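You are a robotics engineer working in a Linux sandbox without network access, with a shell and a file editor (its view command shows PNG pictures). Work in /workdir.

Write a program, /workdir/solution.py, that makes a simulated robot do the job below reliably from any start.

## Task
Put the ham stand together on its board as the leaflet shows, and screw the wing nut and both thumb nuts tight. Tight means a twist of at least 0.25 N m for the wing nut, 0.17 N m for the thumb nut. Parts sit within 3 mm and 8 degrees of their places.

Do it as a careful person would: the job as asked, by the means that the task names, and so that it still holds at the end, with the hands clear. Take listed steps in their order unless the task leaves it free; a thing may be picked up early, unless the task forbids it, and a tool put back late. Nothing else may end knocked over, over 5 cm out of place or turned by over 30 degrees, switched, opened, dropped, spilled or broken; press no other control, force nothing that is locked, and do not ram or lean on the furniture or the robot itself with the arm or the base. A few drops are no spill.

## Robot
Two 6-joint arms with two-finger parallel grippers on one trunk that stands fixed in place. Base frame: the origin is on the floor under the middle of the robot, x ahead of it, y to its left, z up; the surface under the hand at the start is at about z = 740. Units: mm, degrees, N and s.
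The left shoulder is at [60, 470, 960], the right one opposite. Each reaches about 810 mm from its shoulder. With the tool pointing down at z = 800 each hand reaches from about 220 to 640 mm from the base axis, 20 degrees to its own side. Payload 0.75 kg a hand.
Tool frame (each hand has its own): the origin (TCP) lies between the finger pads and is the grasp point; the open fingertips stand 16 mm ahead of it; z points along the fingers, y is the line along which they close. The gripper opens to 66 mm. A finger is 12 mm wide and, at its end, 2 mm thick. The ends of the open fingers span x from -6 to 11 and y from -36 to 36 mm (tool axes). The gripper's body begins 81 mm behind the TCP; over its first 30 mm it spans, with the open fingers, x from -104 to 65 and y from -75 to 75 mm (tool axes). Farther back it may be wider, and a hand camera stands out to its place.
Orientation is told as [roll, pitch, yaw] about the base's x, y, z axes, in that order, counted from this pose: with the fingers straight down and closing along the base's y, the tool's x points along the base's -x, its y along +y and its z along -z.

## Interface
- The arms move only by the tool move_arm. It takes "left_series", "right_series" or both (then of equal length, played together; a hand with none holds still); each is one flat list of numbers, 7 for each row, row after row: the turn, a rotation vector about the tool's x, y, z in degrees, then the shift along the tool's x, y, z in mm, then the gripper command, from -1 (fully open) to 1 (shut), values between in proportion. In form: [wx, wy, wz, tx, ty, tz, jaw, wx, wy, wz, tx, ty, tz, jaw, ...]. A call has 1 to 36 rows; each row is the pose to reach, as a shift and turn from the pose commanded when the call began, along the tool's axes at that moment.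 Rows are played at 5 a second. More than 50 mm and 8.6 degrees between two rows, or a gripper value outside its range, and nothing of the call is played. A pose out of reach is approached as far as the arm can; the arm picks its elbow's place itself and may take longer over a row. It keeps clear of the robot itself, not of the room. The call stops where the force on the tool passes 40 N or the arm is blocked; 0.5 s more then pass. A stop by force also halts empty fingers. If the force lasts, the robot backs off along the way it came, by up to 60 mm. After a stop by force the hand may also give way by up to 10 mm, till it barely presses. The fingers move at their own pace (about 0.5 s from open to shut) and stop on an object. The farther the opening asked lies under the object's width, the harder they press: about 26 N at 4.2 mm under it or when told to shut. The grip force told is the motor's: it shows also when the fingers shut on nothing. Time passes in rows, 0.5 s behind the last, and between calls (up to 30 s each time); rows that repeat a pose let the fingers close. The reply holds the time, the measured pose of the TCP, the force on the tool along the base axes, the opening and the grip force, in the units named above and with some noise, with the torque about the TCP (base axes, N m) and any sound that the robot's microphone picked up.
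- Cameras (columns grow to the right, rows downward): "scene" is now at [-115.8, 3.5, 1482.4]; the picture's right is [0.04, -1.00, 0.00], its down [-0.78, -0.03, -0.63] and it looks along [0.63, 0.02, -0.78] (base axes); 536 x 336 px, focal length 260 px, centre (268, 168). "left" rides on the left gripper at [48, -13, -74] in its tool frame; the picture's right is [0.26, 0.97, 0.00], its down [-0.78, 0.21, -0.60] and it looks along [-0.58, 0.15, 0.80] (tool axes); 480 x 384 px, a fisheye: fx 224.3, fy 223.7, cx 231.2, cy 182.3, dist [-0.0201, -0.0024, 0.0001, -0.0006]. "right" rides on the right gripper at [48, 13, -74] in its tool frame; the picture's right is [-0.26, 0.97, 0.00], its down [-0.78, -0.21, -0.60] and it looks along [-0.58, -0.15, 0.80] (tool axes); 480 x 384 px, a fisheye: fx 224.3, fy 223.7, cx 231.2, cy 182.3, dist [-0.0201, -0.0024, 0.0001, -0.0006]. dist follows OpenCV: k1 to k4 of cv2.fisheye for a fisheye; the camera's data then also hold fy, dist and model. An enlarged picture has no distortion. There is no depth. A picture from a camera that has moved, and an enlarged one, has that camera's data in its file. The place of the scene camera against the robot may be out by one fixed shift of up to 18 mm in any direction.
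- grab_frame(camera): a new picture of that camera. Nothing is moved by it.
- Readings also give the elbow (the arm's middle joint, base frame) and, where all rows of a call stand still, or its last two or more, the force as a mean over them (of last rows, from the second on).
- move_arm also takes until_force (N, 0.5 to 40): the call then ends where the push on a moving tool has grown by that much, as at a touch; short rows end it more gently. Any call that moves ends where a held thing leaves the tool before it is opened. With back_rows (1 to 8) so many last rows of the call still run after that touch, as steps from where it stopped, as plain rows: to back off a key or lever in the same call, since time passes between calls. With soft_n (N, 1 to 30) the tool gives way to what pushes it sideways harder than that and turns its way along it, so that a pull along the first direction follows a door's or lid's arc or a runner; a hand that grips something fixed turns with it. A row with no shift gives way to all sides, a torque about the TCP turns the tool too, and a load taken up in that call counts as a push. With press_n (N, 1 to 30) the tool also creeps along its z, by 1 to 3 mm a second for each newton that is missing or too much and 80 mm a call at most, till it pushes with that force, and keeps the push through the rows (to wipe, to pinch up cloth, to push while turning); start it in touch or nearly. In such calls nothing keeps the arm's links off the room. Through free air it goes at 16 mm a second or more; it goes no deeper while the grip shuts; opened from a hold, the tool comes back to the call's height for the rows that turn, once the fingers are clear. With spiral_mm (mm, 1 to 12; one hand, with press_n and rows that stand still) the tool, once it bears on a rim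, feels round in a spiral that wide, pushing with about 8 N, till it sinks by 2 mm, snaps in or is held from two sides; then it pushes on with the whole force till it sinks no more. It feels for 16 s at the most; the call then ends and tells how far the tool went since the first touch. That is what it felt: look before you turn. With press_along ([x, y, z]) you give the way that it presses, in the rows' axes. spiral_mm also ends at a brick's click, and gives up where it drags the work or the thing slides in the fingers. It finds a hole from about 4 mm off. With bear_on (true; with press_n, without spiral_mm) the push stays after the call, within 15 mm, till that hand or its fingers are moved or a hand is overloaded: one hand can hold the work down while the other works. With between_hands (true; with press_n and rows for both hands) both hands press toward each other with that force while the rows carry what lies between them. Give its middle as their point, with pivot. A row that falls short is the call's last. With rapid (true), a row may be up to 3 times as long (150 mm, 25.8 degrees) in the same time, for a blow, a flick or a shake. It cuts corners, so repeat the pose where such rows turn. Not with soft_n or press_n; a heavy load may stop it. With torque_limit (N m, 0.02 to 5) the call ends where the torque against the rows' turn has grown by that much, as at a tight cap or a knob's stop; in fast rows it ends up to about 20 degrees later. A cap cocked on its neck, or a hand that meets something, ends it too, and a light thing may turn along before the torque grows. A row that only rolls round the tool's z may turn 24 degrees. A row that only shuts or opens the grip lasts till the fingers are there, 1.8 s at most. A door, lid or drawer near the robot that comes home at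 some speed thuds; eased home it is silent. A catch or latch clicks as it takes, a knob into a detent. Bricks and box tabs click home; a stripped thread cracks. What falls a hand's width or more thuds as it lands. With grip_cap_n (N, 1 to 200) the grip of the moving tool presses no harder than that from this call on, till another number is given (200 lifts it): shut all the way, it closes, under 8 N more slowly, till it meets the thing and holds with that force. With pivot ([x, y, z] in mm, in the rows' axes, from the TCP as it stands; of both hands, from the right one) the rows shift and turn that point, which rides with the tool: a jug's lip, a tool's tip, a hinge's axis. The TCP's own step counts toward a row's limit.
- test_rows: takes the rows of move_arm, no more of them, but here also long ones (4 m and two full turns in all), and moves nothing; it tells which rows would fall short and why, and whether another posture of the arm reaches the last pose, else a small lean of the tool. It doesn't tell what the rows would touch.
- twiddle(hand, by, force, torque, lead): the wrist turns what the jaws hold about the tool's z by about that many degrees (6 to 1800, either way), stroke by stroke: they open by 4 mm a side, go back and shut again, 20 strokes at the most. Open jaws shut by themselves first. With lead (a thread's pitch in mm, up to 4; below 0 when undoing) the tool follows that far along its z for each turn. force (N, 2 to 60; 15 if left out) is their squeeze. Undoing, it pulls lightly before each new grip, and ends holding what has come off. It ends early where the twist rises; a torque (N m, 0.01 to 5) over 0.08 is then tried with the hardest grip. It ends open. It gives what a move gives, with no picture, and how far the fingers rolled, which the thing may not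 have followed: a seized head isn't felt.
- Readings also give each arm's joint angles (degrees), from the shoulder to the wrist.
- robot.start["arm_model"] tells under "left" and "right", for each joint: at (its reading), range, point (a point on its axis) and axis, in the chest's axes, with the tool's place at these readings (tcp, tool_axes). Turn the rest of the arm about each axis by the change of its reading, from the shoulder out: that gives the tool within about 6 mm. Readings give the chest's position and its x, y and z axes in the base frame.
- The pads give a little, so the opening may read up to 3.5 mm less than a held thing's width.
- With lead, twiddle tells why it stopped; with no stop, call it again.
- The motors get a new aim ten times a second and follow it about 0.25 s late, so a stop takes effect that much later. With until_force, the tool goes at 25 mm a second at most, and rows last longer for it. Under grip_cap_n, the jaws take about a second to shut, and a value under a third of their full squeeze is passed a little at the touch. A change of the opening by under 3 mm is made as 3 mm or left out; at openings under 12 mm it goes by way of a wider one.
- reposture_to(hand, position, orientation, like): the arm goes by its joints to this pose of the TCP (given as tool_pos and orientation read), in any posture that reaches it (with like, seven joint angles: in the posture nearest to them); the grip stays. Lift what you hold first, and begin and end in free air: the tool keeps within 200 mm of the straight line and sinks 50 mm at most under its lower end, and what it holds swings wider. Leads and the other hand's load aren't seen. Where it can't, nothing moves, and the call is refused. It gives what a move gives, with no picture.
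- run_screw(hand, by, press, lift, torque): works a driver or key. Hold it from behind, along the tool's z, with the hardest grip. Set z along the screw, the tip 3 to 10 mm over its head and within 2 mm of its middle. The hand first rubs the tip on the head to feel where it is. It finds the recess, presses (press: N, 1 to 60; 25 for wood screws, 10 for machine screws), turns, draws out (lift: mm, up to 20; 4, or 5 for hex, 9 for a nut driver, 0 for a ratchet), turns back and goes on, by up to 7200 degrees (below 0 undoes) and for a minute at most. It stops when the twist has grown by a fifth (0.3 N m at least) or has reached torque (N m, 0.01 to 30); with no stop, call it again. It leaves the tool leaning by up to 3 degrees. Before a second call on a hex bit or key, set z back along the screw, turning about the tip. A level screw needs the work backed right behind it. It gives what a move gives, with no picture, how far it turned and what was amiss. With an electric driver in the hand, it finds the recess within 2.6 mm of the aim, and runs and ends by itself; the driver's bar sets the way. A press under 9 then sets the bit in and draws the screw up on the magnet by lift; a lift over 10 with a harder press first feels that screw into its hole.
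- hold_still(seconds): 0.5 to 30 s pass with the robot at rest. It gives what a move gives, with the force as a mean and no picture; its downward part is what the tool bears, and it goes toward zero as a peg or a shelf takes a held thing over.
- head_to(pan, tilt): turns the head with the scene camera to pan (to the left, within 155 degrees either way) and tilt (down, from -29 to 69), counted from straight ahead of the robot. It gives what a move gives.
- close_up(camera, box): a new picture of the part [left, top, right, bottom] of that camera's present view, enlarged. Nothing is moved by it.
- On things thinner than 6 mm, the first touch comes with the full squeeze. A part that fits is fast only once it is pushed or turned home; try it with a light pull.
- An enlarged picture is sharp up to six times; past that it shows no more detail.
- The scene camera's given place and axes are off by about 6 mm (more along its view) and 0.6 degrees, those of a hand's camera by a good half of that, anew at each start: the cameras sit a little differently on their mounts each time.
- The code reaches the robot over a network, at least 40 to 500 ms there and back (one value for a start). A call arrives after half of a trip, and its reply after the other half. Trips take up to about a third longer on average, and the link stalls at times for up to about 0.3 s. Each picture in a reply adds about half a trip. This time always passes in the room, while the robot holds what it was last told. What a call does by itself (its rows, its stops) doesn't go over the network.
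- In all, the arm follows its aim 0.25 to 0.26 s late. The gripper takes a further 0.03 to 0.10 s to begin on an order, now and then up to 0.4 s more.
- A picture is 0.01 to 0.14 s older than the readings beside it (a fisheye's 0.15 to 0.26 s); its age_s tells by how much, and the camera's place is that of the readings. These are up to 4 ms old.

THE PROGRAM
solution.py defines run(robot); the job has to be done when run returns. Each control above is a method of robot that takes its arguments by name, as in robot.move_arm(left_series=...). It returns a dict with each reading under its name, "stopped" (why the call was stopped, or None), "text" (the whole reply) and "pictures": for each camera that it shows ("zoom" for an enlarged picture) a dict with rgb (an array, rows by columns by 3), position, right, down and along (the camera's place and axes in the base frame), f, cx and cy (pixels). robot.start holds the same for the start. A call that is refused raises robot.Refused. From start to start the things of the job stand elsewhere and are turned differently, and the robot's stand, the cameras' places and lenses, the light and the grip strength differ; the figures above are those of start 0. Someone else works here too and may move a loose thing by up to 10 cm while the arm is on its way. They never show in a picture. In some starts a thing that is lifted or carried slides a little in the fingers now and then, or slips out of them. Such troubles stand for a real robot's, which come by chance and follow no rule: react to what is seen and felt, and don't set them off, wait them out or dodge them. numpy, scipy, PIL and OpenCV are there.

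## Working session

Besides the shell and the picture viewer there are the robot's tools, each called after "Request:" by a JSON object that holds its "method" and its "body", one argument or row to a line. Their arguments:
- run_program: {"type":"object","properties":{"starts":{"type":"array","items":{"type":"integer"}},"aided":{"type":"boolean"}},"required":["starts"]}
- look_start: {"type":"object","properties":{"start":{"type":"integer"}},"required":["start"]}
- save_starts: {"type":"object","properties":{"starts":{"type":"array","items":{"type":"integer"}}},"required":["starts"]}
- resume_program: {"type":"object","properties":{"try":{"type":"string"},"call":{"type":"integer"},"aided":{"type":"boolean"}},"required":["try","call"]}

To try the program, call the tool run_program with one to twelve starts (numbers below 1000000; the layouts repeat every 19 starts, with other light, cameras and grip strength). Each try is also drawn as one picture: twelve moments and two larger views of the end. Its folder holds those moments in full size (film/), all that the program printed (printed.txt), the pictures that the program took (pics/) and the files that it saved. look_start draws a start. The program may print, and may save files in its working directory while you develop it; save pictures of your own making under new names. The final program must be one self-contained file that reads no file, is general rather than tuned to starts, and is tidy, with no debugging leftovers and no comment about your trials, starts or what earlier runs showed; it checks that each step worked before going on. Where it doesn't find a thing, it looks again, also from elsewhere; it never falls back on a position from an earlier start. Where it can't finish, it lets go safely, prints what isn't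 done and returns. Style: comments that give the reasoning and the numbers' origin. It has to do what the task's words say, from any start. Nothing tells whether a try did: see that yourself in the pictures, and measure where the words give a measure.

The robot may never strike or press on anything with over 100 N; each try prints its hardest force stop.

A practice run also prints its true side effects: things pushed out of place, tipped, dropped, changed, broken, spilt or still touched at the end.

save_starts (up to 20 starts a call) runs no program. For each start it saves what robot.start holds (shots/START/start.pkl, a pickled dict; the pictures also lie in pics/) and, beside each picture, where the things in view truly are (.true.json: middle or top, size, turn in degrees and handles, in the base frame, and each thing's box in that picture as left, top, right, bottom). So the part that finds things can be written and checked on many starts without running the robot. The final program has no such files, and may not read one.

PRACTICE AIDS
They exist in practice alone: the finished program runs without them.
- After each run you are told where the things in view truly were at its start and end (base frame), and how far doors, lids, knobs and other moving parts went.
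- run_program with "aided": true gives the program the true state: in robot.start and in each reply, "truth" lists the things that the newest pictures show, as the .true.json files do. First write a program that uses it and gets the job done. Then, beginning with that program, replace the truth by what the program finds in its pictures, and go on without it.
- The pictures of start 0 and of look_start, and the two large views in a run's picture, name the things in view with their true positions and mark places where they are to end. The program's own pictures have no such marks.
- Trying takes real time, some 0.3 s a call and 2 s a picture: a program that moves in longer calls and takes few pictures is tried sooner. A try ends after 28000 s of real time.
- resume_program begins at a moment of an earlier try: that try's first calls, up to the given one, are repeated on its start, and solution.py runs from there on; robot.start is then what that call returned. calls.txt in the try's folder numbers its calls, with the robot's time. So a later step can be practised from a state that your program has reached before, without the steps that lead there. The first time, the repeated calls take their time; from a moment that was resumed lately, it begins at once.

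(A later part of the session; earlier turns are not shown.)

```bash
cd /workdir/dev; cat e_hand.py
```

```text
# ---------------------------------------------------------------------------
# The arms. Link lengths and limits are those of robot.start["arm_model"].
# ---------------------------------------------------------------------------
AXES = np.array([(0, 0, 1), (0, 1, 0), (0, 1, 0), (1, 0, 0), (0, 1, 0), (1, 0, 0)], float)
LINKS = np.array([(0, 0, 0), (0, 0, 0), (59.55, 0, 300), (200, 0, 0), (100, 0, 0), (104.7, 0, 0)])
FLANGE_TO_TCP = pose((95.05, 0, 0), rot((0, 90 * DEG, 0)))
UPPER_ARM, FOREARM, WRIST_TO_TCP = norm(LINKS[2]), 300.0, 199.75
# Kept off the stops, off the stretched elbow (-79) and off the straight wrist (0).
LOWEST, HIGHEST = np.radians([(-120, -95, -62, -150, 12, -170), (120, 64, 82, 150, 120, 170)])
DOWN = np.diag([-1.0, 1.0, -1.0])   # the tool's axes at orientation [0, 0, 0]
FULL_OPENING, FINGERTIP = 66.0, 15.6
PAD_X = 3.5     # the middle of the fingertips lies so far off the tool's z axis
# Measured by moving each joint to and fro: it stops short of its aim by FRICTION
# and hangs beyond it by SAG.
FRICTION = np.radians([0.28, 0.58, 0.38, 0.13, 0.1, 0.27])
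SAG = np.radians([0.0, 0.35, 0.1, 0.0, 0.1, 0.0])
WIND_BACK = np.radians([0.6, 0.8, 0.7, 0.8, 0.8, 1.2])     # enough to take up each joint's slack
JOINT_PACE = np.radians([3.5, 3.5, 3.5, 6, 6, 7])          # in one row of a free move


def chain(shoulder, q):
    """The frames of the six links, then the tool's."""
    frames = [pose(shoulder)]
    for axis, link, angle in zip(AXES, LINKS, q):
        frames.append(frames[-1] @ pose(link, rot(axis * angle)))
    return frames[1:] + [frames[-1] @ FLANGE_TO_TCP]


def joint_angles(shoulder, T):
    """The joint angles for a tool pose, elbow up. Out of reach gives the stretched arm."""
    wrist = T[:3, 3] - WRIST_TO_TCP * T[:3, 2] - shoulder
    d, offset = norm(wrist), np.arctan2(LINKS[2, 0], LINKS[2, 2])
    at_shoulder = np.arccos(np.clip((UPPER_ARM ** 2 + d ** 2 - FOREARM ** 2) / (2 * UPPER_ARM * d), -1, 1))
    at_elbow = np.arccos(np.clip((UPPER_ARM ** 2 + FOREARM ** 2 - d ** 2) / (2 * UPPER_ARM * FOREARM), -1, 1))
    q0 = np.arctan2(wrist[1], wrist[0])
    q1 = np.pi / 2 - np.arctan2(wrist[2], norm(wrist[:2])) - at_shoulder - offset
    q2 = np.pi / 2 + offset - at_elbow
    M = (rot(UP * q0) @ rot((0, q1 + q2, 0))).T @ T[:3, :3] @ FLANGE_TO_TCP[:3, :3].T
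    return np.array([q0, q1, q2, np.arctan2(M[1, 0], -M[2, 0]), np.arccos(np.clip(M[0, 0], -1, 1)),
                     np.arctan2(M[0, 1], M[0, 2])])


def joint_margin(q):
    return min((q - LOWEST).min(), (HIGHEST - q).min())


def joint_line(start, goal, fineness=1):
    n = int(fineness * (abs(goal - start) / JOINT_PACE).max()) + 1
    return [start + (goal - start) * (k + 1) / n for k in range(n)]


def finger_corners(opening, side, depths):
    """A finger is a wedge; these slopes were fitted to its outline in the hand's camera."""
    return [(x, side * (opening / 2 + y), FINGERTIP - d)
            for d in depths for x in (-1.3 - 0.34 * d, 9.0 + 0.185 * d) for y in (0.088 * d - 0.06, 1.21 + 0.467 * d)]


def fingertips_shape(opening):
    s = Shape()
    for side in (-1, 1):
        corners = finger_corners(opening, side, (0, 24))
        s.solid(corners)
        for a, b in ((0, 2), (2, 3), (0, 4), (3, 7)):   # the edges of its outline
            s.line(corners[a], corners[b], 0.15)
    return s


# The gripper's body as boxes in the tool's axes: rail, hand camera, bracket, motor.
GRIPPER_BOXES = (((-34, 34), (-75, 75), (-120, -81)), ((34, 62), (-26, 26), (-125, -62)),
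                 ((-104, -34), (-28, 28), (-150, -81)), ((-30, 30), (-30, 30), (-200, -120)))


def gripper_shape(opening):
    s = Shape()
    for side in (-1, 1):
        s.solid(finger_corners(opening, side, (0, 55)))
        s.box((-18, 18), side * (opening / 2 + np.array([0, 28])), (-81, FINGERTIP - 55))
    for box in GRIPPER_BOXES[:1] + GRIPPER_BOXES[2:]:
        s.box(*box)
    return s


class Trouble(Exception):
    """A step didn't work out; it may on another try."""


class Stopped(Trouble):
    """A move ended early: the arm met something, or lost what it held."""


class Hand:
    """An arm as a frame of the belief. Its states are the errors of its joint readings:
    a fixed offset, a give under its own weight, and a rest that changes as it moves."""
    OFFSET = np.radians([1.5, 0.8, 0.8, 3.2, 2.2, 3.0])
    GIVE = np.radians([0.4, 0.4])
    REST = np.radians([0.1, 0.1, 0.12, 0.25, 0.25, 0.3])

    def __init__(self, robot, belief, side):
        self.robot, self.side, self.sign = robot, side, 1 if side == "left" else -1
        start = robot.start
        self.shoulder = np.add(start["chest position"], start["arm_model"][side]["point"][1])
        self.value, self.q, self.known_pose = np.zeros(14), None, (None, None)
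        belief.enrol(self, np.r_[self.OFFSET, self.GIVE, self.REST])
        self.read(start)
        # The errors turn the tool by degrees, but shift the fingertips by some millimetres only.
        belief.measure(motion_of(self.T[:3, 3]) @ self.jacobian(), np.zeros(3), (7, 7, 4))
        self.aim, self.way = self.reading, np.zeros(6)
        self.opening, self.shut = FULL_OPENING, False
        self.held, self.transfer = None, None
        self.trusted = False    # whether its errors have been learnt, with no cause for doubt since
        self.shunned = []       # tool poses at which a grip went wrong
        self.mount = inv(self.reading) @ camera_pose(start["pictures"][side])
        self.camera = Frame(belief, self.mount, spread(2.5, 3.4, 0.35, 0.35), parent=self)
        self.fingers, self.gripper = (Frame(belief, np.eye(4), np.zeros(6), parent=self) for _ in range(2))
        self.lens = View(start["pictures"][side], self.camera)

    def nudge(self, d):
        self.value = self.value + d

    def mistrust(self, share):
        self.belief.fade(self.at[:6], 1.0, share * self.OFFSET)

    def error_basis(self, q):
        """How the joints' errors follow from the states; the give goes with each lever."""
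        fore = np.cos(q[1] + q[2])
        levers = np.zeros((6, 2))
        levers[1, 0], levers[2, 1] = 0.6 * fore + 0.8 * np.sin(q[1] + 0.2), fore
        return np.c_[np.eye(6), levers, np.eye(6)]

    @property
    def true_q(self):
        return self.q + self.error_basis(self.q) @ self.value

    @property
    def T(self):
        key = (self.q.tobytes(), self.value.tobytes())
        if key != self.known_pose[0]:
            self.known_pose = key, chain(self.shoulder, self.true_q)[-1]
        return self.known_pose[1]

    def jacobian(self):
        frames = chain(self.shoulder, self.true_q)
        turns = np.array([F[:3, :3] @ axis for F, axis in zip(frames, AXES)])
        twists = np.c_[np.cross([F[:3, 3] for F in frames[:6]], turns), turns].T
        J = np.zeros((6, len(self.belief.cov)))
        J[:, self.at] = twists @ self.error_basis(self.q)
        return J

    def joints_for(self, T):
        """What the joints will read when the tool truly is at T."""
        q = joint_angles(self.shoulder, T)
        return q - self.error_basis(q) @ self.value

    def read(self, reply):
        turn = Rotation.from_euler("xyz", reply[self.side + "_orientation"], degrees=True).as_matrix()
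        self.width, self.upthrust = reply[self.side + "_grip_width"], reply[self.side + "_ft_force"][2]
        self.take_reading(pose(reply[self.side + "_tool_pos"], turn @ DOWN))

    def take_reading(self, T):
        q = joint_angles(self.shoulder, T)
        if self.q is not None:      # the rest is new after a move of some 30 degrees
            keep = np.exp(-(abs(q - self.q) + 0.3 * abs(q - self.q).max()) / (30 * DEG))
            self.belief.fade(self.at[8:], keep, self.REST * np.sqrt(1 - keep ** 2))
            self.value = np.r_[self.value[:8], self.value[8:] * keep]
        self.reading, self.q = T, q

    def bodies(self):
        """What of this arm may hide things from a camera."""
        frames, forearm = chain(self.shoulder, self.true_q), Shape()
        forearm.box((-30, 320), (-32, 32), (-32, 32))
        self.gripper.shape, self.gripper.veil = gripper_shape(self.width), 1.5
        return [self.gripper, Body(frames[2], forearm, 5.0)]

    # --- Motion. The robot doesn't tell its aim, so it is tracked here. ---
    def aims_along(self, path):
        """Aims that lead each joint by its friction, in the way that it moves."""
        aims, last = [], self.q
        for q in path:
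            moving = abs(q - last) > 0.1 * DEG
            self.way, last = np.where(moving, np.sign(q - last), self.way), np.where(moving, q, last)
            aims.append(chain(self.shoulder, q + self.way * FRICTION - SAG)[-1])
        return aims

    def downward(self, T):
        """The way that each joint turns as the tool sinks from this pose."""
        return np.where(self.joints_for(shifted(T, -UP)) >= self.joints_for(T), 1.0, -1.0)

    def aim_at_rest(self, way):
        """The aim that has just brought the joints here, each in this way."""
        return chain(self.shoulder, self.q + way * FRICTION - SAG)[-1]

    def rows_through(self, aims, pace):
        """Fill in rows so that none is longer than pace mm or pace / 5 degrees."""
        rows, last = [], self.aim
        for aim in aims:
            mm, degrees = gap(last, aim)
            n = int(max(mm / pace, degrees / min(8.0, 1 + pace / 5))) + 1
            rows += [between(last, aim, (k + 1) / n) for k in range(n)]
            last = aim
        return rows

    @property
    def jaw(self):
        return 1.0 if self.shut else 1 - 2 * self.opening / FULL_OPENING

    def series(self, rows):
        steps = [inv(self.aim) @ row for row in rows]
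        return [float(x) for D in steps for x in (*rotvec(D) / DEG, *D[:3, 3], self.jaw)]

    def account(self, reply, aim):
        """Take in the reply to a move toward this aim; a stop puts the aim where the tool is."""
        self.read(reply)
        self.aim = self.reading if reply["stopped"] else aim
        if reply["stopped"]:
            self.way = np.zeros(6)

    def anchor(self, share=1.0):
        """At rest in free air the aim leads the reading by the friction: let the tracked aim
        agree with that. Whatever a move fell short by is thus made up for in the next."""
        self.aim = between(self.aim, self.aim_at_rest(self.way), share)

    def play(self, aims, pace=30.0, **options):
        return play_together({self: aims}, pace, **options)

    def work_jaws(self, shut):
        self.shut = shut
        try:
            self.play([self.aim] * 2)
        except Stopped:     # a stop halts the fingers, too
            self.play([self.aim] * 2)

    def grip(self):
        self.work_jaws(True)

    def release(self):
        self.work_jaws(False)

    def relax(self):
        """Aim at where the tool is, with no lead: it then pushes on nothing and stays put."""
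        self.way = np.zeros(6)
        self.play(self.aims_along([self.q]))

    def roll(self, degrees, pace=23.0, shift=(0, 0, 0), pivot=0.0, **options):
        """Shift the aim, then turn the tool by pace degrees in a row, about a line that lies
        pivot mm off its z axis. Returns whether the call ended at the torque limit."""
        turns = np.linspace(0, degrees, int(abs(degrees) / pace) + 2)
        first = pose(self.aim[:3, :3].T @ shift)
        steps = [(turn, first @ flat(pivot, yaw=turn * DEG) @ flat(-pivot)) for turn in (*turns, degrees)]
        series = [float(x) for turn, D in steps for x in (0, 0, turn, *D[:3, 3], self.jaw)]
        reply = self.robot.move_arm(**{self.side + "_series": series}, **options)
        self.account(reply, self.aim @ steps[-1][1])
        note("roll", round(degrees), "q5", self.q[5] / DEG, "at", self.T[:3, 3], "F", reply[self.side + "_ft_force"], "M", reply[self.side + "_wrist_torque"], "w", self.width, reply[self.side + "_finger_force"], level=2)  # DEV
        if reply["stopped"]:
            self.relax()
        return "torque" in (reply["stopped"] or "")

    def follow(self, way):
        """Go through these true joint angles, halting at each so as not to cut the corner."""
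        path = [q for a, b in zip(way, way[1:]) for q in joint_line(a, b) + [b]]
        self.play(self.aims_along([q - self.error_basis(q) @ self.value for q in path + path[-1:]]), 48.0)
        self.anchor()

    def line(self, start, goal, step):
        n = int(max(gap(start, goal)[0] / step, gap(start, goal)[1] / 5)) + 1
        return [self.joints_for(between(start, goal, (k + 1) / n)) for k in range(n)]

    def glide(self, goal, pace=15.0, start=None, **options):
        """Move the tool along a straight line."""
        path = self.line(self.T if start is None else start, goal, 0.9 * pace)
        return self.play(self.aims_along(path), pace, **options)

    def sink(self, depth, pace, **options):
        """Lower the aim straight down. No joint is led anew, so none jumps sideways."""
        return self.play([shifted(self.aim, UP * -depth)], pace, **options)

    def touch_down(self, height):
        """Sink by about height, until the tool trails its aim by 3.5 mm: a push of some 5 N.
        After a lift the aim first has to cross the joints' friction, which is no touch."""
        start = self.T[2, 3] + np.clip(self.aim[2, 3] - self.aim_at_rest(self.downward(self.T))[2, 3], 0, 8)
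        aimed = 0.0
        for step in [start - self.T[2, 3] + height + 3.0] + [3.0] * 6:
            self.sink(step, 4.0)
            aimed += step
            note("touch", aimed, start - self.T[2, 3], self.upthrust, level=2)  # DEV
            if aimed - (start - self.T[2, 3]) > 3.5:
                return
        raise Trouble("nothing met the hand on its way down")

    def lift(self, height):
        self.glide(shifted(self.T, UP * height), 8.0)
        self.anchor()

    def arrive(self, goal, rise=0.0, tolerance=0.6, tries=4):
        """Come down to a pose exactly, from rise mm above it.

        Friction leaves a plain move some millimetres off, but the same approach repeats to
        half a millimetre if every joint comes from the same side. So the joints are wound
        back, the approach is rehearsed, and what it missed by is added to the next."""
        top, way = shifted(goal, UP * rise), self.downward(goal)
        for attempt in range(tries):
            over = self.joints_for(top)
            path = self.line(self.T, top, 12)[:-1] if gap(self.T, top)[0] > 12 else []
            path += [over - way * WIND_BACK * share for share in (1, 1, 0.67, 0.33, 0)]
            aims = self.aims_along(path + (self.line(top, goal, 6) if rise else []))
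            self.play(aims + aims[-1:], 20.0)
            if self.T[2, 3] - goal[2, 3] > 3 and self.upthrust > 9:     # in free air it reads under 5 N
                raise Stopped("something is in the way")
            miss = self.miss(goal)
            self.anchor(1.0 if miss > 2 else 0.5)   # half of a small miss is mere scatter
            note("arrive", self.side, (self.T[:3, 3] - goal[:3, 3]).round(1), round(gap(self.T, goal)[1], 2), self.upthrust, level=2)  # DEV
            if miss < tolerance:
                break
        return miss

    def miss(self, goal):
        """How far the fingertips, or the underside of what they hold, are off their place. Less
        counts where the jaws will centre a thing anyway, and in the height of a part over its pins."""
        point = self.held.value[:3, 3] if self.held else UP * FINGERTIP
        off = carry(self.T, point) - carry(goal, point)
        off = off * (1, 1, 0.3) if self.held else off @ goal[:3, :3] * (1, 0.6, 0.8)
        return norm(off) + 0.2 * gap(self.T, goal)[1]


def play_together(aims, pace, **options):
    """Play the hands' aims, in as many calls as it takes. Returns the last reply."""
    rows = {hand: hand.rows_through(poses, pace) for hand, poses in aims.items()}
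    count = max(map(len, rows.values()))
    rows = {hand: r + r[-1:] * (count - len(r)) for hand, r in rows.items()}
    done = 0
    while done < count:
        n = 1   # a call has 36 rows at most, and its turns must stay under a half turn
        while n < min(36, count - done) and all(gap(h.aim, r[done + n])[1] < 165 for h, r in rows.items()):
            n += 1
        series = {hand.side + "_series": hand.series(r[done:done + n]) for hand, r in rows.items()}
        reply = next(iter(aims)).robot.move_arm(**series, **options)
        done += n
        for hand, r in rows.items():
            hand.account(reply, r[done - 1])
        if reply["stopped"]:
            raise Stopped(reply["stopped"])
    return reply
```

```bash
cd /workdir/dev; cat f_plan.py
```

```text
# ---------------------------------------------------------------------------
# Keeping clear: points on the arm against the solids of everything else
# ---------------------------------------------------------------------------
def points_on_box(xs, ys, zs, step):
    axes = [np.linspace(min(a), max(a), int(abs(a[1] - a[0]) / step) + 2) for a in (xs, ys, zs)]
    points = np.array(list(itertools.product(*axes)))
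    return points[((points == points.min(0)) | (points == points.max(0))).any(1)]


@functools.lru_cache(maxsize=64)
def points_on_shape(shape, step):
    """Points along every line between two corners of each solid."""
    points = []
    for corners in shape.corners:
        for a, b in itertools.combinations(corners, 2):
            points += list(np.linspace(a, b, int(norm(a - b) / step) + 2))
    points = np.array(points)
    return points[np.unique((points / (0.7 * step)).round(), axis=0, return_index=True)[1]]


BODY_POINTS = np.vstack([points_on_box(*box, 18) for box in GRIPPER_BOXES])


def gripper_spheres(opening):
    """Centres in the tool's axes and radii. The body keeps 6 mm more room than the fingers."""
    fingers = np.vstack([finger_corners(opening, side, (0, 4, 9, 15, 22, 30, 40, 50, 62, 75)) for side in (-1, 1)])
    fingers[:, 0] = np.clip(fingers[:, 0], -18, 18)
    fingers[:, 1] = np.clip(fingers[:, 1], -opening / 2 - 28, opening / 2 + 28)
    fingers = np.vstack([fingers, fingers * (0, 1, 1) + (PAD_X, 0, 0)])
    return np.vstack([fingers, BODY_POINTS]), np.r_[np.zeros(len(fingers)), np.full(len(BODY_POINTS), 6.0)]


def robot_body(shoulder):
    """The table, the arm's own foot, and the robot's deck with the room that test_rows keeps about it."""
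    s = Shape()
    s.box((-500, 1500), (-1500, 1500), (0, TABLE_Z))
    s.box((-500, 172), (-700, 700), (0, 846))
    s.post(*shoulder[:2], (835, 900), 100, slack=0)
    s.post(*shoulder[:2], (900, 1020), 65, slack=0)
    return Body(np.eye(4), s)


class Room:
    """What one arm, with this opening and this load, has to keep clear of."""

    def __init__(self, hand, bodies, opening, load=None):
        self.hand = hand
        self.points, self.radii = gripper_spheres(opening)
        if load is not None:
            self.points, self.radii = np.vstack([self.points, load]), np.r_[self.radii, np.zeros(len(load))]
        self.solids = []
        for body in [robot_body(hand.shoulder)] + list(bodies):
            for planes, corners in zip(body.shape.solids, body.shape.corners):
                corners = carry(body.T, corners)
                self.solids.append((planes @ inv(body.T), corners.min(0), corners.max(0)))
        self.low, self.high = (np.array([s[k] for s in self.solids]) for k in (1, 2))

    def gaps(self, q, within=30.0):
        """The room left toward each solid that is near, at these true joint angles."""
        frames = chain(self.hand.shoulder, q)
        forearm = carry(frames[2], np.outer(np.arange(50, 301, 25), (1, 0, 0)))
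        points = np.vstack([carry(frames[-1], self.points), forearm])
        radii = np.r_[self.radii, np.full(len(forearm), 40.0)]
        near = (self.low < points.max(0) + 40 + within).all(1) & (self.high > points.min(0) - 40 - within).all(1)
        gaps = [within]
        for k in np.flatnonzero(near):
            planes, low, high = self.solids[k]
            outside = norm(np.maximum(0, np.maximum(low - points, points - high))) - radii
            some = outside < within
            if some.any():
                by_planes = (points[some] @ planes[:, :3].T + planes[:, 3]).max(1) - radii[some]
                gaps.append(np.where(outside[some] + radii[some] > 0, np.maximum(by_planes, outside[some]), by_planes).min())
        return np.array(gaps)

    def crowding(self, T, rise):
        """The cost of coming down to a tool pose from rise mm above it; infinite on a touch."""
        cost = 0.0
        for lift in np.linspace(0, rise, int(rise / 35) + 2):
            gaps = self.gaps(joint_angles(self.hand.shoulder, shifted(T, UP * lift)), within=15.0)
            if gaps.min() < 0.7:
                return np.inf
            cost = max(cost, (6 / (gaps + 1) - 6 / 16).sum())
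        return cost

    def route(self, start, goal, margin, scatter=0):
        """Joint angles from start to goal by way of raised and drawn-in poses, and of so many
        poses scattered about those; or None."""
        shoulder, nodes = self.hand.shoulder, [start, goal]
        for q in (start, goal):
            T = chain(shoulder, q)[-1]
            inward = (shoulder - T[:3, 3]) * (1, 1, 0)
            for share, z in itertools.product((0, 0.07, 0.2, 0.45), (T[2, 3] + 30, T[2, 3] + 80, 980, 1060, 1140)):
                if z > T[2, 3] - 40:
                    nodes.append(joint_angles(shoulder, shifted(T, inward * share + UP * (z - T[2, 3]))))
            nodes += [joint_angles(shoulder, T @ pose(UP * -back)) for back in (40, 80)]
        random = np.random.default_rng(scatter)
        nodes += [np.clip(q + random.normal(0, 2.5 * JOINT_PACE), LOWEST + DEG, HIGHEST - DEG)
                  for q in random.choice(nodes, scatter)]
        nodes = nodes[:2] + [q for q in nodes[2:] if joint_margin(q) > 0 and self.gaps(q).min() > margin]
        at_ends = [self.gaps(q).min() for q in (start, goal)]
        cost = norm((np.array(nodes)[:, None] - nodes) * (3, 3, 2, 1, 1, 0.5)) + 0.15
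        cost[1], cost[:, 0] = np.inf, np.inf
        clear = set()

        def is_clear(a, b):
            path = joint_line(nodes[a], nodes[b], 1.6)
            for k in sorted(range(len(path)), key=lambda k: k % 4):
                # Next to a tight end the way need be no wider than it is there.
                needed = min(margin, *(room - 1 + abs(path[k] - q).max() / DEG for room, q in zip(at_ends, (start, goal))))
                if self.gaps(path[k], margin + 1).min() < needed:
                    return False
            return True

        while True:
            total, before = dijkstra(np.where(np.isinf(cost), 0, cost), indices=0, return_predecessors=True)
            if np.isinf(total[1]):
                return None
            way = [1]
            while way[0]:
                way.insert(0, before[way[0]])
            for edge in zip(way, way[1:]):
                if edge not in clear and not is_clear(*edge):
                    cost[edge] = np.inf
                    break
                clear.add(edge)
            else:
                return [nodes[k] for k in way]


# ---------------------------------------------------------------------------
# Grips. The jaws always close level; the tool may lean about that line.
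# ---------------------------------------------------------------------------
HOVER = 12.0            # a part is aimed from so far above what it is to meet
LOOK_HEIGHT = 30.0      # the hand looks at a thing from so far above the end of its way


class Grip:
    def __init__(self, point, closing, width, lean, beyond, top, cost=0.0, pad_x=PAD_X, skew=0):
        """The pads meet the part at point, with the fingertips so far beyond it. There the
        part reaches up to top. A tool that comes askew by some degrees squares the part up."""
        R = rot(UP * (closing - 90) * DEG) @ DOWN @ rot((0, lean * DEG, 0))
        self.contact = np.array([pad_x, 0, FINGERTIP - beyond])
        self.pose = pose(np.array(point) - R @ self.contact, R)
        tips = carry(self.pose, finger_corners(width, 1, [0]))
        self.pose = shifted(self.pose, UP * max(0.0, 2.5 - tips[:, 2].min()))     # a leaning finger dips one corner
        self.skew = pose(self.contact, rot((skew * DEG, 0, 0))) @ pose(-self.contact)
        self.width, self.lean = width, lean
        self.opening = min(FULL_OPENING, max(width + 14, 30))
        self.rise = top + 8 - carry(self.pose, UP * FINGERTIP)[2]   # lifts the fingers clear of the part
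        # A positive lean puts the hand's camera on top, where it sees what lies below.
        self.cost = cost + abs(lean) / (25 if lean > 0 else 12)

    def onto(self, T):
        """The tool's pose as it takes a part that lies at T."""
        return T @ self.pose @ self.skew

    def can_close(self, tool, bodies):
        """Whether the fingertips meet nothing else, such as a tray's rim, on their way to the part."""
        points = carry(tool, [corner for opening in np.arange(self.width, self.opening, 3)
                              for side in (-1, 1) for corner in finger_corners(opening, side, (0, 4))])
        return all(body.shape.distance(carry(inv(body.T), points)).min() > 0.3 for body in bodies)

    def dearer(self, by, opening=None):
        twin = copy.copy(self)
        twin.cost, twin.opening = self.cost + by, opening or self.opening
        return twin


def grips(points, closings, width, leans, beyond, top, **more):
    found = [Grip(p, c, width, lean, beyond, top, **more) for p in points for c in closings for lean in leans]
    return found + [g.dearer(1.0, width + 8) for g in found if width + 8 < g.opening]     # for tight places


def askew(point, width, beyond, top):
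    """Grips across a long part that keep the gripper's body off whatever stands beside it."""
    return [g for skew in (-11, 11) for g in grips([point], ACROSS, width, [0], beyond, top, cost=3.0, skew=skew)]


NUT_X = 2.5     # a nut is held near the tool's axis, but well off the pads' edge
ALONG, ACROSS, ALL_ROUND = (0, 180), (90, 270), range(0, 360, 15)
SLIGHT, STEEP = (0, 12, -12, 24, -24, 36), (0, 15, 30, 45, 55, 65, 75, -20, -40)
GRIPS = {
    CRADLE: grips([(0, 21, 16), (0, -21, 16)], ALONG, 44, SLIGHT, 8, 34)
    + grips([(31, 0, 7), (-31, 0, 7)], ACROSS, 24, SLIGHT, 4, 20, cost=1.0),
    DISH: grips([(0, 0, 19)], ALL_ROUND, 58, SLIGHT, 9, 20),
    UPRIGHT: grips([(0, 0, 122)], ACROSS, 40, STEEP, 14, 152) + grips([(0, 0, 122)], ALONG, 50, STEEP, 14, 152, cost=0.5),
    ARM: grips([(0, 0, 11)], ACROSS, 40, SLIGHT, 8, 20) + askew((0, 0, 14), 40, 7, 26),
    WING_NUT: grips([(0, 0, 7)], ACROSS, 17, SLIGHT, 4.5, 20, pad_x=NUT_X)
    + grips([(0, 0, 10)], ACROSS, 17, SLIGHT, 2.5, 20, cost=3.0, pad_x=NUT_X)
    + grips([(0, 0, 13)], ALONG, 41, SLIGHT, 7, 20, cost=1.0)
    + grips([(16.5, 0, 13), (-16.5, 0, 13)], ACROSS, 3.2, SLIGHT + (-36,), 5, 20, cost=3.0),
    # Low on its post the yoke stays in the fingers even if it slides. From straight above they would hide it.
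    YOKE: [g for z in (48, 64) for leans, cost in (((30, 45, 55, 65, 75), 0.0), ((15,), 1.5), ((0, -20, -40), 4.0))
           for g in grips([(0, 36, z), (0, -36, z)], (70, 90, 110, 250, 270, 290), 11, leans, 10, 104, cost=cost + z / 8 - 6)]
    + grips([(0, 0, 23)], ALONG, 15, [0], 3, 30),
    BAR: grips([(0, 0, 7)], ACROSS, 20, SLIGHT, 4.5, 12)
    + grips([(-18, 0, 7), (18, 0, 7)], ACROSS, 20, SLIGHT, 4.5, 12, cost=1.5)
    + grips([(0, 0, 10)], ACROSS, 20, [0], 2.5, 12, cost=4.0)       # above a tray's rim
    + askew((0, 0, 9), 20, 4, 16),
    THUMB_NUT: grips([(0, 0, 7)], ALL_ROUND, 24, SLIGHT, 4.5, 12, pad_x=NUT_X)
    + grips([(0, 0, 10)], ALL_ROUND, 24, [0], 2.5, 12, cost=4.0, pad_x=NUT_X),
}
# The board is drawn along by the foot of its rod and by a pin.
ROD_GRIPS = [g for z in (70, 90) for g in grips([(ROD_X, 0, z)], ALL_ROUND, 8, (55, -45, -55), 17, z + 8, cost=z / 20 - 3.5)]
PIN_GRIPS = grips([(PINS_X - 35, 0, 39), (PINS_X + 35, 0, 39)], ALL_ROUND, 8, (0, 15, 30), 5.5, 46)


# A way to lie: the pose on the ground, the grips for it, and the pose in which it is set down.
Stance = collections.namedtuple("Stance", "T grips release")


def fallen(kind, tilt, points, closings, width, leans, beyond, left):
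    """A part that has toppled by tilt, a rotation vector. It is taken at points in its own axes
    and turned back till only so many degrees are left, from where it tips upright by itself."""
    T = kind.resting(tilt)
    choices = grips(carry(T, points), closings, width, leans, beyond, carry(T, kind.corners)[:, 2].max())
    for grip in choices:
        grip.pose = inv(T) @ grip.pose
    return Stance(T, choices, kind.resting(np.multiply(tilt, left / norm(tilt))))


# What slips out of the fingers may topple. It is taken near its centre of mass, or it would swing.
RIGHTING = (0, 12, -12, 24, -24, 34, -34, 44, -44)
FALLS = collections.defaultdict(list, {
    CRADLE: [fallen(CRADLE, (46, 0, 0), [(0, 21, 16)], ALONG, 44, RIGHTING, 8, left=0)],
    UPRIGHT: [fallen(UPRIGHT, (90, 0, 0), [(0, 0, 74)], ALONG, 50, RIGHTING, 14, left=0),
              fallen(UPRIGHT, (0, 90, 0), [(0, 0, 74)], ACROSS, 40, RIGHTING, 14, left=0)],
    WING_NUT: [fallen(WING_NUT, (tilt, 0, 0), [(0, 0, 12.5)], ALONG, 41, RIGHTING, 5, left) for tilt, left in ((90, 25), (131, 80))],
    YOKE: [fallen(YOKE, (0, 92, 0), [(0, 36, 46), (0, -36, 46)], ACROSS, 11, RIGHTING, 5, left=0)],
    BAR: [fallen(BAR, (90, 0, 0), [(0, 5, 6)], ACROSS, 12, SLIGHT[:3], 4, left=45)],
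    THUMB_NUT: [fallen(THUMB_NUT, (90, 0, 0), [(0, 7, 6)], ACROSS, 12, SLIGHT[:3], 5, left=45)],
})


def stance_of(kind, T):
    if is_fallen(T) and FALLS[kind]:
        return max(FALLS[kind], key=lambda stance: stance.T[2, :3] @ T[2, :3])
    return Stance(np.eye(4), GRIPS[kind], np.eye(4))


def turned_variants(kind, T):
    """All poses in which the part looks as it does at T."""
    period = kind.period or 30 * DEG
    return [T @ flat(yaw=k * period) for k in range(round(2 * np.pi / period))]


def strain(hand, T, rise):
    """The cost of the postures at a tool pose and rise mm above it; infinite out of reach."""
    margin = min(joint_margin(joint_angles(hand.shoulder, shifted(T, UP * lift))) for lift in (0, rise))
    if margin < 0:
        return np.inf
    failures = sum(mm < 3.5 and degrees < 11 for mm, degrees in (gap(T, other) for other in hand.shunned))
    return 2 * max(0.0, 1 - margin / (20 * DEG)) + 3 * failures


class Transfer:
    """A hand and a grip that take a thing to a target pose."""

    def __init__(self, cost, hand, grip, target):
        self.cost, self.hand, self.grip, self.target = cost, hand, grip, target
        self.rest = target      # how the thing will lie once it is let go
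        self.to_seat, self.troubles = False, 0

    def turn(self, yaw):
        """Go along with a turn of the thing's own axes."""
        self.grip = copy.copy(self.grip)
        self.grip.pose = flat(yaw=-yaw) @ self.grip.pose

    def send_back(self, thing):
        self.target, self.rest, self.to_seat = thing.origin, thing.origin, False


def plan_transfer(hands, shape, choices, source, targets, lift, bodies):
    """The cheapest Transfer to one of the targets, coming down from lift mm above; or None."""
    def tool(grip, T):
        return grip.onto(T) if T is source else T @ grip.pose

    options = []
    for hand in hands:
        if max(norm(T[:3, 3] - hand.shoulder) for T in (source, targets[0])) > 950:
            continue
        for grip in choices:
            first = grip.cost + strain(hand, tool(grip, source), grip.rise + LOOK_HEIGHT)
            if first < np.inf:
                options += [Transfer(first + strain(hand, tool(grip, T), max(lift, grip.rise)), hand, grip, T)
                            for T in targets]
    best, rooms, at_source = None, {}, {}

    def crowding(hand, grip, T):
        key = hand, grip.opening, id(T)
        if key not in rooms:
            rooms[key] = Room(hand, bodies + [Body(T, shape)], grip.opening)
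        cost = rooms[key].crowding(tool(grip, T), grip.rise + LOOK_HEIGHT)
        return cost if cost < np.inf and grip.can_close(tool(grip, T), bodies) else np.inf

    for option in sorted(options, key=lambda o: o.cost):
        limit = best.cost if best else np.inf
        if option.cost + 1.0 >= limit:      # the ground under the fingertips alone costs that much
            break
        key = option.hand, option.grip
        if key not in at_source:
            at_source[key] = crowding(*key, source)
        option.cost += at_source[key]
        if option.cost < limit:
            option.cost += crowding(*key, option.target)
            best = option if option.cost < limit else best
    return best


def vantage(room, point, distance, bearing=0.0):
    """A tool pose from which the hand's camera sees a point from above and from about
    this distance; bearing turns the line of sight from the arm's own direction."""
    hand, options = room.hand, []
    ahead = np.arctan2(*(point - hand.shoulder)[1::-1])
    for turn, lean, stretch in itertools.product((0, -25, 25), (0, 15, 30, 45), (1, 1.3, 1.7, 2.2)):
        R = rot(UP * (ahead + (bearing + turn) * DEG)) @ DOWN @ rot((0, -lean * DEG, 0))
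        # The point shows above the fingers in the picture, where they hide nothing.
        T = pose(point - R @ (hand.mount[:3, 3] + stretch * distance * np.array([-0.2, 0, 0.98])), R)
        options.append((strain(hand, T, 0) + abs(turn) / 25 + lean / 30 + 3 * (stretch - 1), T))
    for cost, T in sorted(options, key=lambda o: o[0]):
        if cost < np.inf and room.gaps(joint_angles(hand.shoulder, T), 46).min() > 45:
            return T
    return None
```

```bash
cd /workdir/dev; cat g_layout.py
```

```text
# ---------------------------------------------------------------------------
# Who takes what where. The thumb nuts are turned with an upright tool 260 mm over
# the table, which a hand can do only within about 510 mm of its shoulder. So the
# board is first drawn near one hand, and parts that it couldn't reach later are
# passed over to its side.
# ---------------------------------------------------------------------------
AWKWARD = 7.0       # a Transfer that costs more has little room or reach to spare
LEEWAY = 4.0        # a part that is down can look so many mm too high
# M8 and M6: the pitch; how high over its seat a nut stands when the thread takes; the task's
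# torque and half as much again; an opening that passes the nut; and where on the pads the nut
# is held: a round one rolls off their edge unless it is near their middle.
Thread = collections.namedtuple("Thread", "pitch length torque opening pad_x")
THREADS = {WING_NUT: Thread(1.25, 7.5, 0.38, 52, 0.0), THUMB_NUT: Thread(1.0, 5.2, 0.26, 44, 3.0)}


class Seat:
    """A part's place on the finished stand, in the board's axes. It goes onto base, whose pins or
    rim it meets entry mm above that place. There it has some play, in mm and in degrees of turn."""

    def __init__(self, base, x, y, z, yaw, entry, play):
        self.base, self.T, self.entry = base, flat(x, y, BOARD_TOP + z, yaw * DEG), entry
        self.play = spread(play[0], 0.15, 0.2, play[1])


class Layout:
    def __init__(self, table, hands):
        self.table, self.hands = table, hands
        t = table
        self.seats = {      # in the leaflet's order
            t.cradle: Seat(t.board, PINS_X, 0, 0, 0, 15.7, (0.6, 1.0)),
            t.dish: Seat(t.board, RING_X, 0, 0, 0, 6.5, (1.0, 0.0)),
            t.upright: Seat(t.board, ROD_X, 0, 0, 0, 178, (0.7, 1.5)),
            t.arm: Seat(t.board, ROD_X + 15, 0, 140, 0, 38, (0.7, 1.5)),
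            t.wing_nut: Seat(t.board, ROD_X, 0, 160, 0, 18, (0.15, 3.0)),
            t.yoke: Seat(t.arm, SOCKET_X, 0, 142, 0, 18, (0.5, 2.5)),
            t.bar: Seat(t.yoke, SOCKET_X, 0, 222, 90, 24, (0.6, 1.0)),
            t.nuts[0]: Seat(t.yoke, SOCKET_X, 36, 234, 0, 12, (0.15, 0.0)),
            t.nuts[1]: Seat(t.yoke, SOCKET_X, -36, 234, 0, 12, (0.15, 0.0)),
        }
        self.movable = [t.bar, t.wing_nut, *t.nuts]
        self.way = []       # the poses that the board is still to go through

    def seat_pose(self, thing, planned=False):
        """The place of a part: by the plan, or taken from what it goes onto as that really stands."""
        base = self.table.board if planned else self.seats[thing].base
        on_base = inv(self.seats[base].T) if base in self.seats else np.eye(4)
        return base.T @ on_base @ self.seats[thing].T

    def offset(self, thing):
        return inv(self.seat_pose(thing)) @ thing.T

    def height(self, thing):
        """How far a part is over its place."""
        return self.offset(thing)[2, 3]

    def standoff(self, thing):
        """The same for the highest corner of its underside; infinite if it is beside its pins."""
        offset = self.offset(thing)
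        return offset[2, 3] + thing.kind.radius * np.sin(tilt_of(offset)) if norm(offset[:2, 3]) < 8 else np.inf

    def is_on_pins(self, thing):
        return self.standoff(thing) < self.seats[thing].entry - 2

    def settle(self, thing, height=0.0):
        """Take a part to be on its seat, turned as it was last seen, give or take its play."""
        seat, turn = self.seats[thing], yaw_of(self.offset(thing))
        thing.put(inv(seat.base.T) @ self.seat_pose(thing) @ flat(z=height, yaw=turn), seat.play, seat.base)

    def bodies(self, *without):
        return [t for t in self.table.known if t not in without] + self.table.clutter

    def nearest_hand(self, T):
        return min(self.hands, key=lambda h: norm(h.shoulder - T[:3, 3]))

    def plan_step(self, thing, source, turning=True):
        """The Transfer of a part to its seat, in the room as it will be at its turn."""
        if is_fallen(source):
            return None
        order = list(self.seats)
        earlier = order[:order.index(thing)]
        bodies = self.bodies(thing, *earlier) + [Body(self.seat_pose(t, planned=True), t.shape) for t in earlier]
        # A nut is started on its thread by the wrist, so it is held by its hub, straight from above.
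        choices = [g for g in GRIPS[thing.kind] if thing.kind not in THREADS or (g.lean == 0 and 10 < g.width < 30)]
        targets = turned_variants(thing.kind, self.seat_pose(thing, planned=True))[:None if turning else 1]
        transfer = plan_transfer(self.hands, thing.shape, choices, source, targets, self.seats[thing].entry + HOVER, bodies)
        if transfer:
            transfer.to_seat = True
        return transfer

    def is_swept(self, thing, T):
        """Whether the board, on its way, would come too close to a thing at T."""
        points = carry(T, points_on_shape(thing.shape, 15))
        poses = self.board_sweep(self.way)
        gaps = [self.table.board.shape.distance(carry(inv(B), points)).min() for B in poses]
        return min(gaps) < min(gaps[0] - 2, 20)

    def is_free(self, thing, T):
        """Whether a thing at T leaves room for the fingers and for the board's way."""
        points = carry(T, points_on_shape(thing.shape, 15))
        return not self.is_swept(thing, T) and all(
            b.shape.distance(carry(inv(b.T), points)).min() > 25 for b in self.bodies(thing, *self.table.trays))

    def is_on_board(self, thing):
        return self.table.ground(thing.T[None, :3, 3])[0] == TABLE_Z + BOARD_TOP

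    def spots(self, thing, hands):
        """Free poses for a thing that these hands reach, the handiest first, no two close together."""
        places = self.table.free_places(min(thing.kind.radius, 40) + 8)
        reach = np.array([norm((places - hand.shoulder)[:, :2]) for hand in hands])
        cost = (np.maximum(0, abs(reach - 390) - 70) ** 2).sum(0) / 100 + 0.03 * norm(places - thing.T[:3, 3])
        tried, ahead = [], yaw_of(self.table.board.T)
        for k in np.argsort(cost):
            if len(tried) < (24 if is_fallen(thing.T) else 10) and reach[:, k].max() < 680 and all(norm(places[k] - other) > 35 for other in tried):
                for yaw in (ahead + np.pi / 2, ahead) if thing.kind.period else (0,):
                    T = flat(*places[k], yaw)
                    if self.table.is_level(carry(T, thing.kind.corners)) and self.is_free(thing, T):
                        tried.append(places[k])
                        yield T

    def plan_to(self, thing, target):
        stance = stance_of(thing.kind, thing.T)
        targets = [T @ stance.release for T in turned_variants(thing.kind, target)]
        transfer = plan_transfer(self.hands, thing.shape, stance.grips, thing.T, targets, HOVER, self.bodies(thing))
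        if transfer:
            transfer.rest = transfer.target @ inv(stance.release)
        return transfer

    def plan_grip(self, hand, thing, T):
        """How a hand would take a thing that lay at T."""
        return plan_transfer([hand], thing.shape, GRIPS[thing.kind], T, [T], HOVER, self.bodies(thing))

    def plan_move(self, thing, spots):
        """A cheap Transfer of a thing to one of the first spots that a hand can take it to."""
        plans = (self.plan_to(thing, T) for T in spots)
        return min(itertools.islice(filter(None, plans), 3), key=lambda p: p.cost, default=None)

    def plan_hop(self, thing):
        """The next Transfer on a part's way to a place from which it can go to its seat."""
        def is_handy(T):
            step = self.plan_step(thing, T)
            return step is not None and step.cost < AWKWARD

        if is_fallen(thing.T):     # it is first stood up, close by
            return self.plan_move(thing, self.spots(thing, [self.nearest_hand(thing.T)]))
        taker = self.nearest_hand(self.seat_pose(thing, planned=True))
        if self.plan_grip(taker, thing, thing.T):
            return self.plan_move(thing, filter(is_handy, self.spots(thing, [taker])))
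        # The other hand has to pass it over, mostly by the gap between the dish and the cradle.
        gap_spots = [self.table.board.T @ flat(GAP_X, y, BOARD_TOP, 90 * DEG)
                     for y in (-48, -22, 0, 22, 48) if abs(y) + thing.kind.radius < 72]
        pairs = [(self.plan_to(thing, T), self.plan_grip(taker, thing, T))
                 for T in gap_spots + list(self.spots(thing, self.hands))]
        return min(filter(all, pairs), key=lambda p: p[0].cost + p[1].cost, default=[None])[0]

    def board_sweep(self, way):
        poses = [self.table.board.T]
        for goal in way:
            poses += [between(poses[-1], goal, share) for share in (0.2, 0.4, 0.6, 0.8, 1.0)]
        return poses

    def board_cost(self, x, y, yaw):
        """How awkward the rest of the job is with the board at these poses (arrays)."""
        def at(bx, by):
            return np.stack([x + bx * np.cos(yaw) - by * np.sin(yaw), y + bx * np.sin(yaw) + by * np.cos(yaw)], -1)

        def beyond(value, limit, scale):
            return (np.maximum(0, value - limit) / scale) ** 2

        t = self.table
        studs = np.min([np.maximum(*(norm(at(SOCKET_X, k) - h.shoulder[:2]) for k in (-36, 36))) for h in self.hands], 0)
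        yoke = norm(at(SOCKET_X, 0) - self.nearest_hand(t.yoke.T).shoulder[:2])
        rod = norm(at(ROD_X, 0) - self.nearest_hand(t.upright.T).shoulder[:2])
        front = np.min([at(a, b)[..., 0] for a in (-220, 220) for b in (-75, 75)], 0)
        return (beyond(studs, 480, 12) + beyond(yoke, 640, 35) + beyond(rod, 680, 35)
                + beyond(-front, -t.edge - 8, 12) + beyond(-front, -205, 12))

    def plan_board(self, fixed=None):
        """Choose where the board goes, and a way there past all but the small parts that can be moved."""
        board = self.table.board
        self.movable = [t for t in self.movable if t is not fixed]
        now = np.array([*board.T[:2, 3], yaw_of(board.T)])
        steps = np.mgrid[-300:41:8, -160:161:8, -40:41:4].reshape(3, -1).T * (1, 1, DEG)
        cost = self.board_cost(*(now + steps).T) + norm(steps * (1, 1, 300)) / 150
        self.way = []
        if self.board_cost(*now) < 2:
            return
        points = np.vstack([carry(b.T, points_on_shape(b.shape, 12)) for b in self.bodies(board, *self.movable)])
        points = points[points[:, 2] < TABLE_Z + 30]

        def room(T):
            return (abs(carry(inv(T), points)[:, :2]) - (220, 75)).max(1).min()

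        needed = min(8.0, room(board.T) - 1)
        for step in steps[np.argsort(cost)]:
            goal = flat(*now[:2] + step[:2], TABLE_Z, now[2] + step[2])
            if room(goal) > 10:
                for turned in (None, 1, 0):     # straight there, or first toward the robot
                    way = [goal] if turned is None else [flat(goal[0, 3], now[1], TABLE_Z, now[2] + turned * step[2]), goal]
                    if all(room(T) > needed for T in self.board_sweep(way)):
                        self.way = way
                        return

    def plan_drag(self):
        """The two hands' Transfers for the next leg of the board's way, or None.
        A pin creeps along the pads under a steady pull, so the jaws close along its way."""
        board, goal = self.table.board, self.way[0]
        rod_hand, pair = self.nearest_hand(board.T @ flat(ROD_X)), []
        for hand in self.hands:
            x, choices = (ROD_X, ROD_GRIPS) if hand is rod_hand else (PINS_X, PIN_GRIPS)
            way = carry(inv(board.T) @ goal, (x, 0, 0)) - (x, 0, 0)
            choices = [g.dearer(12 * (1 - abs(g.pose[:3, 1] @ way) / norm(way))) for g in choices]
            pair.append(plan_transfer([hand], board.shape, choices, board.T, [goal], 0, self.bodies(board)))
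        return pair if all(pair) else None
```

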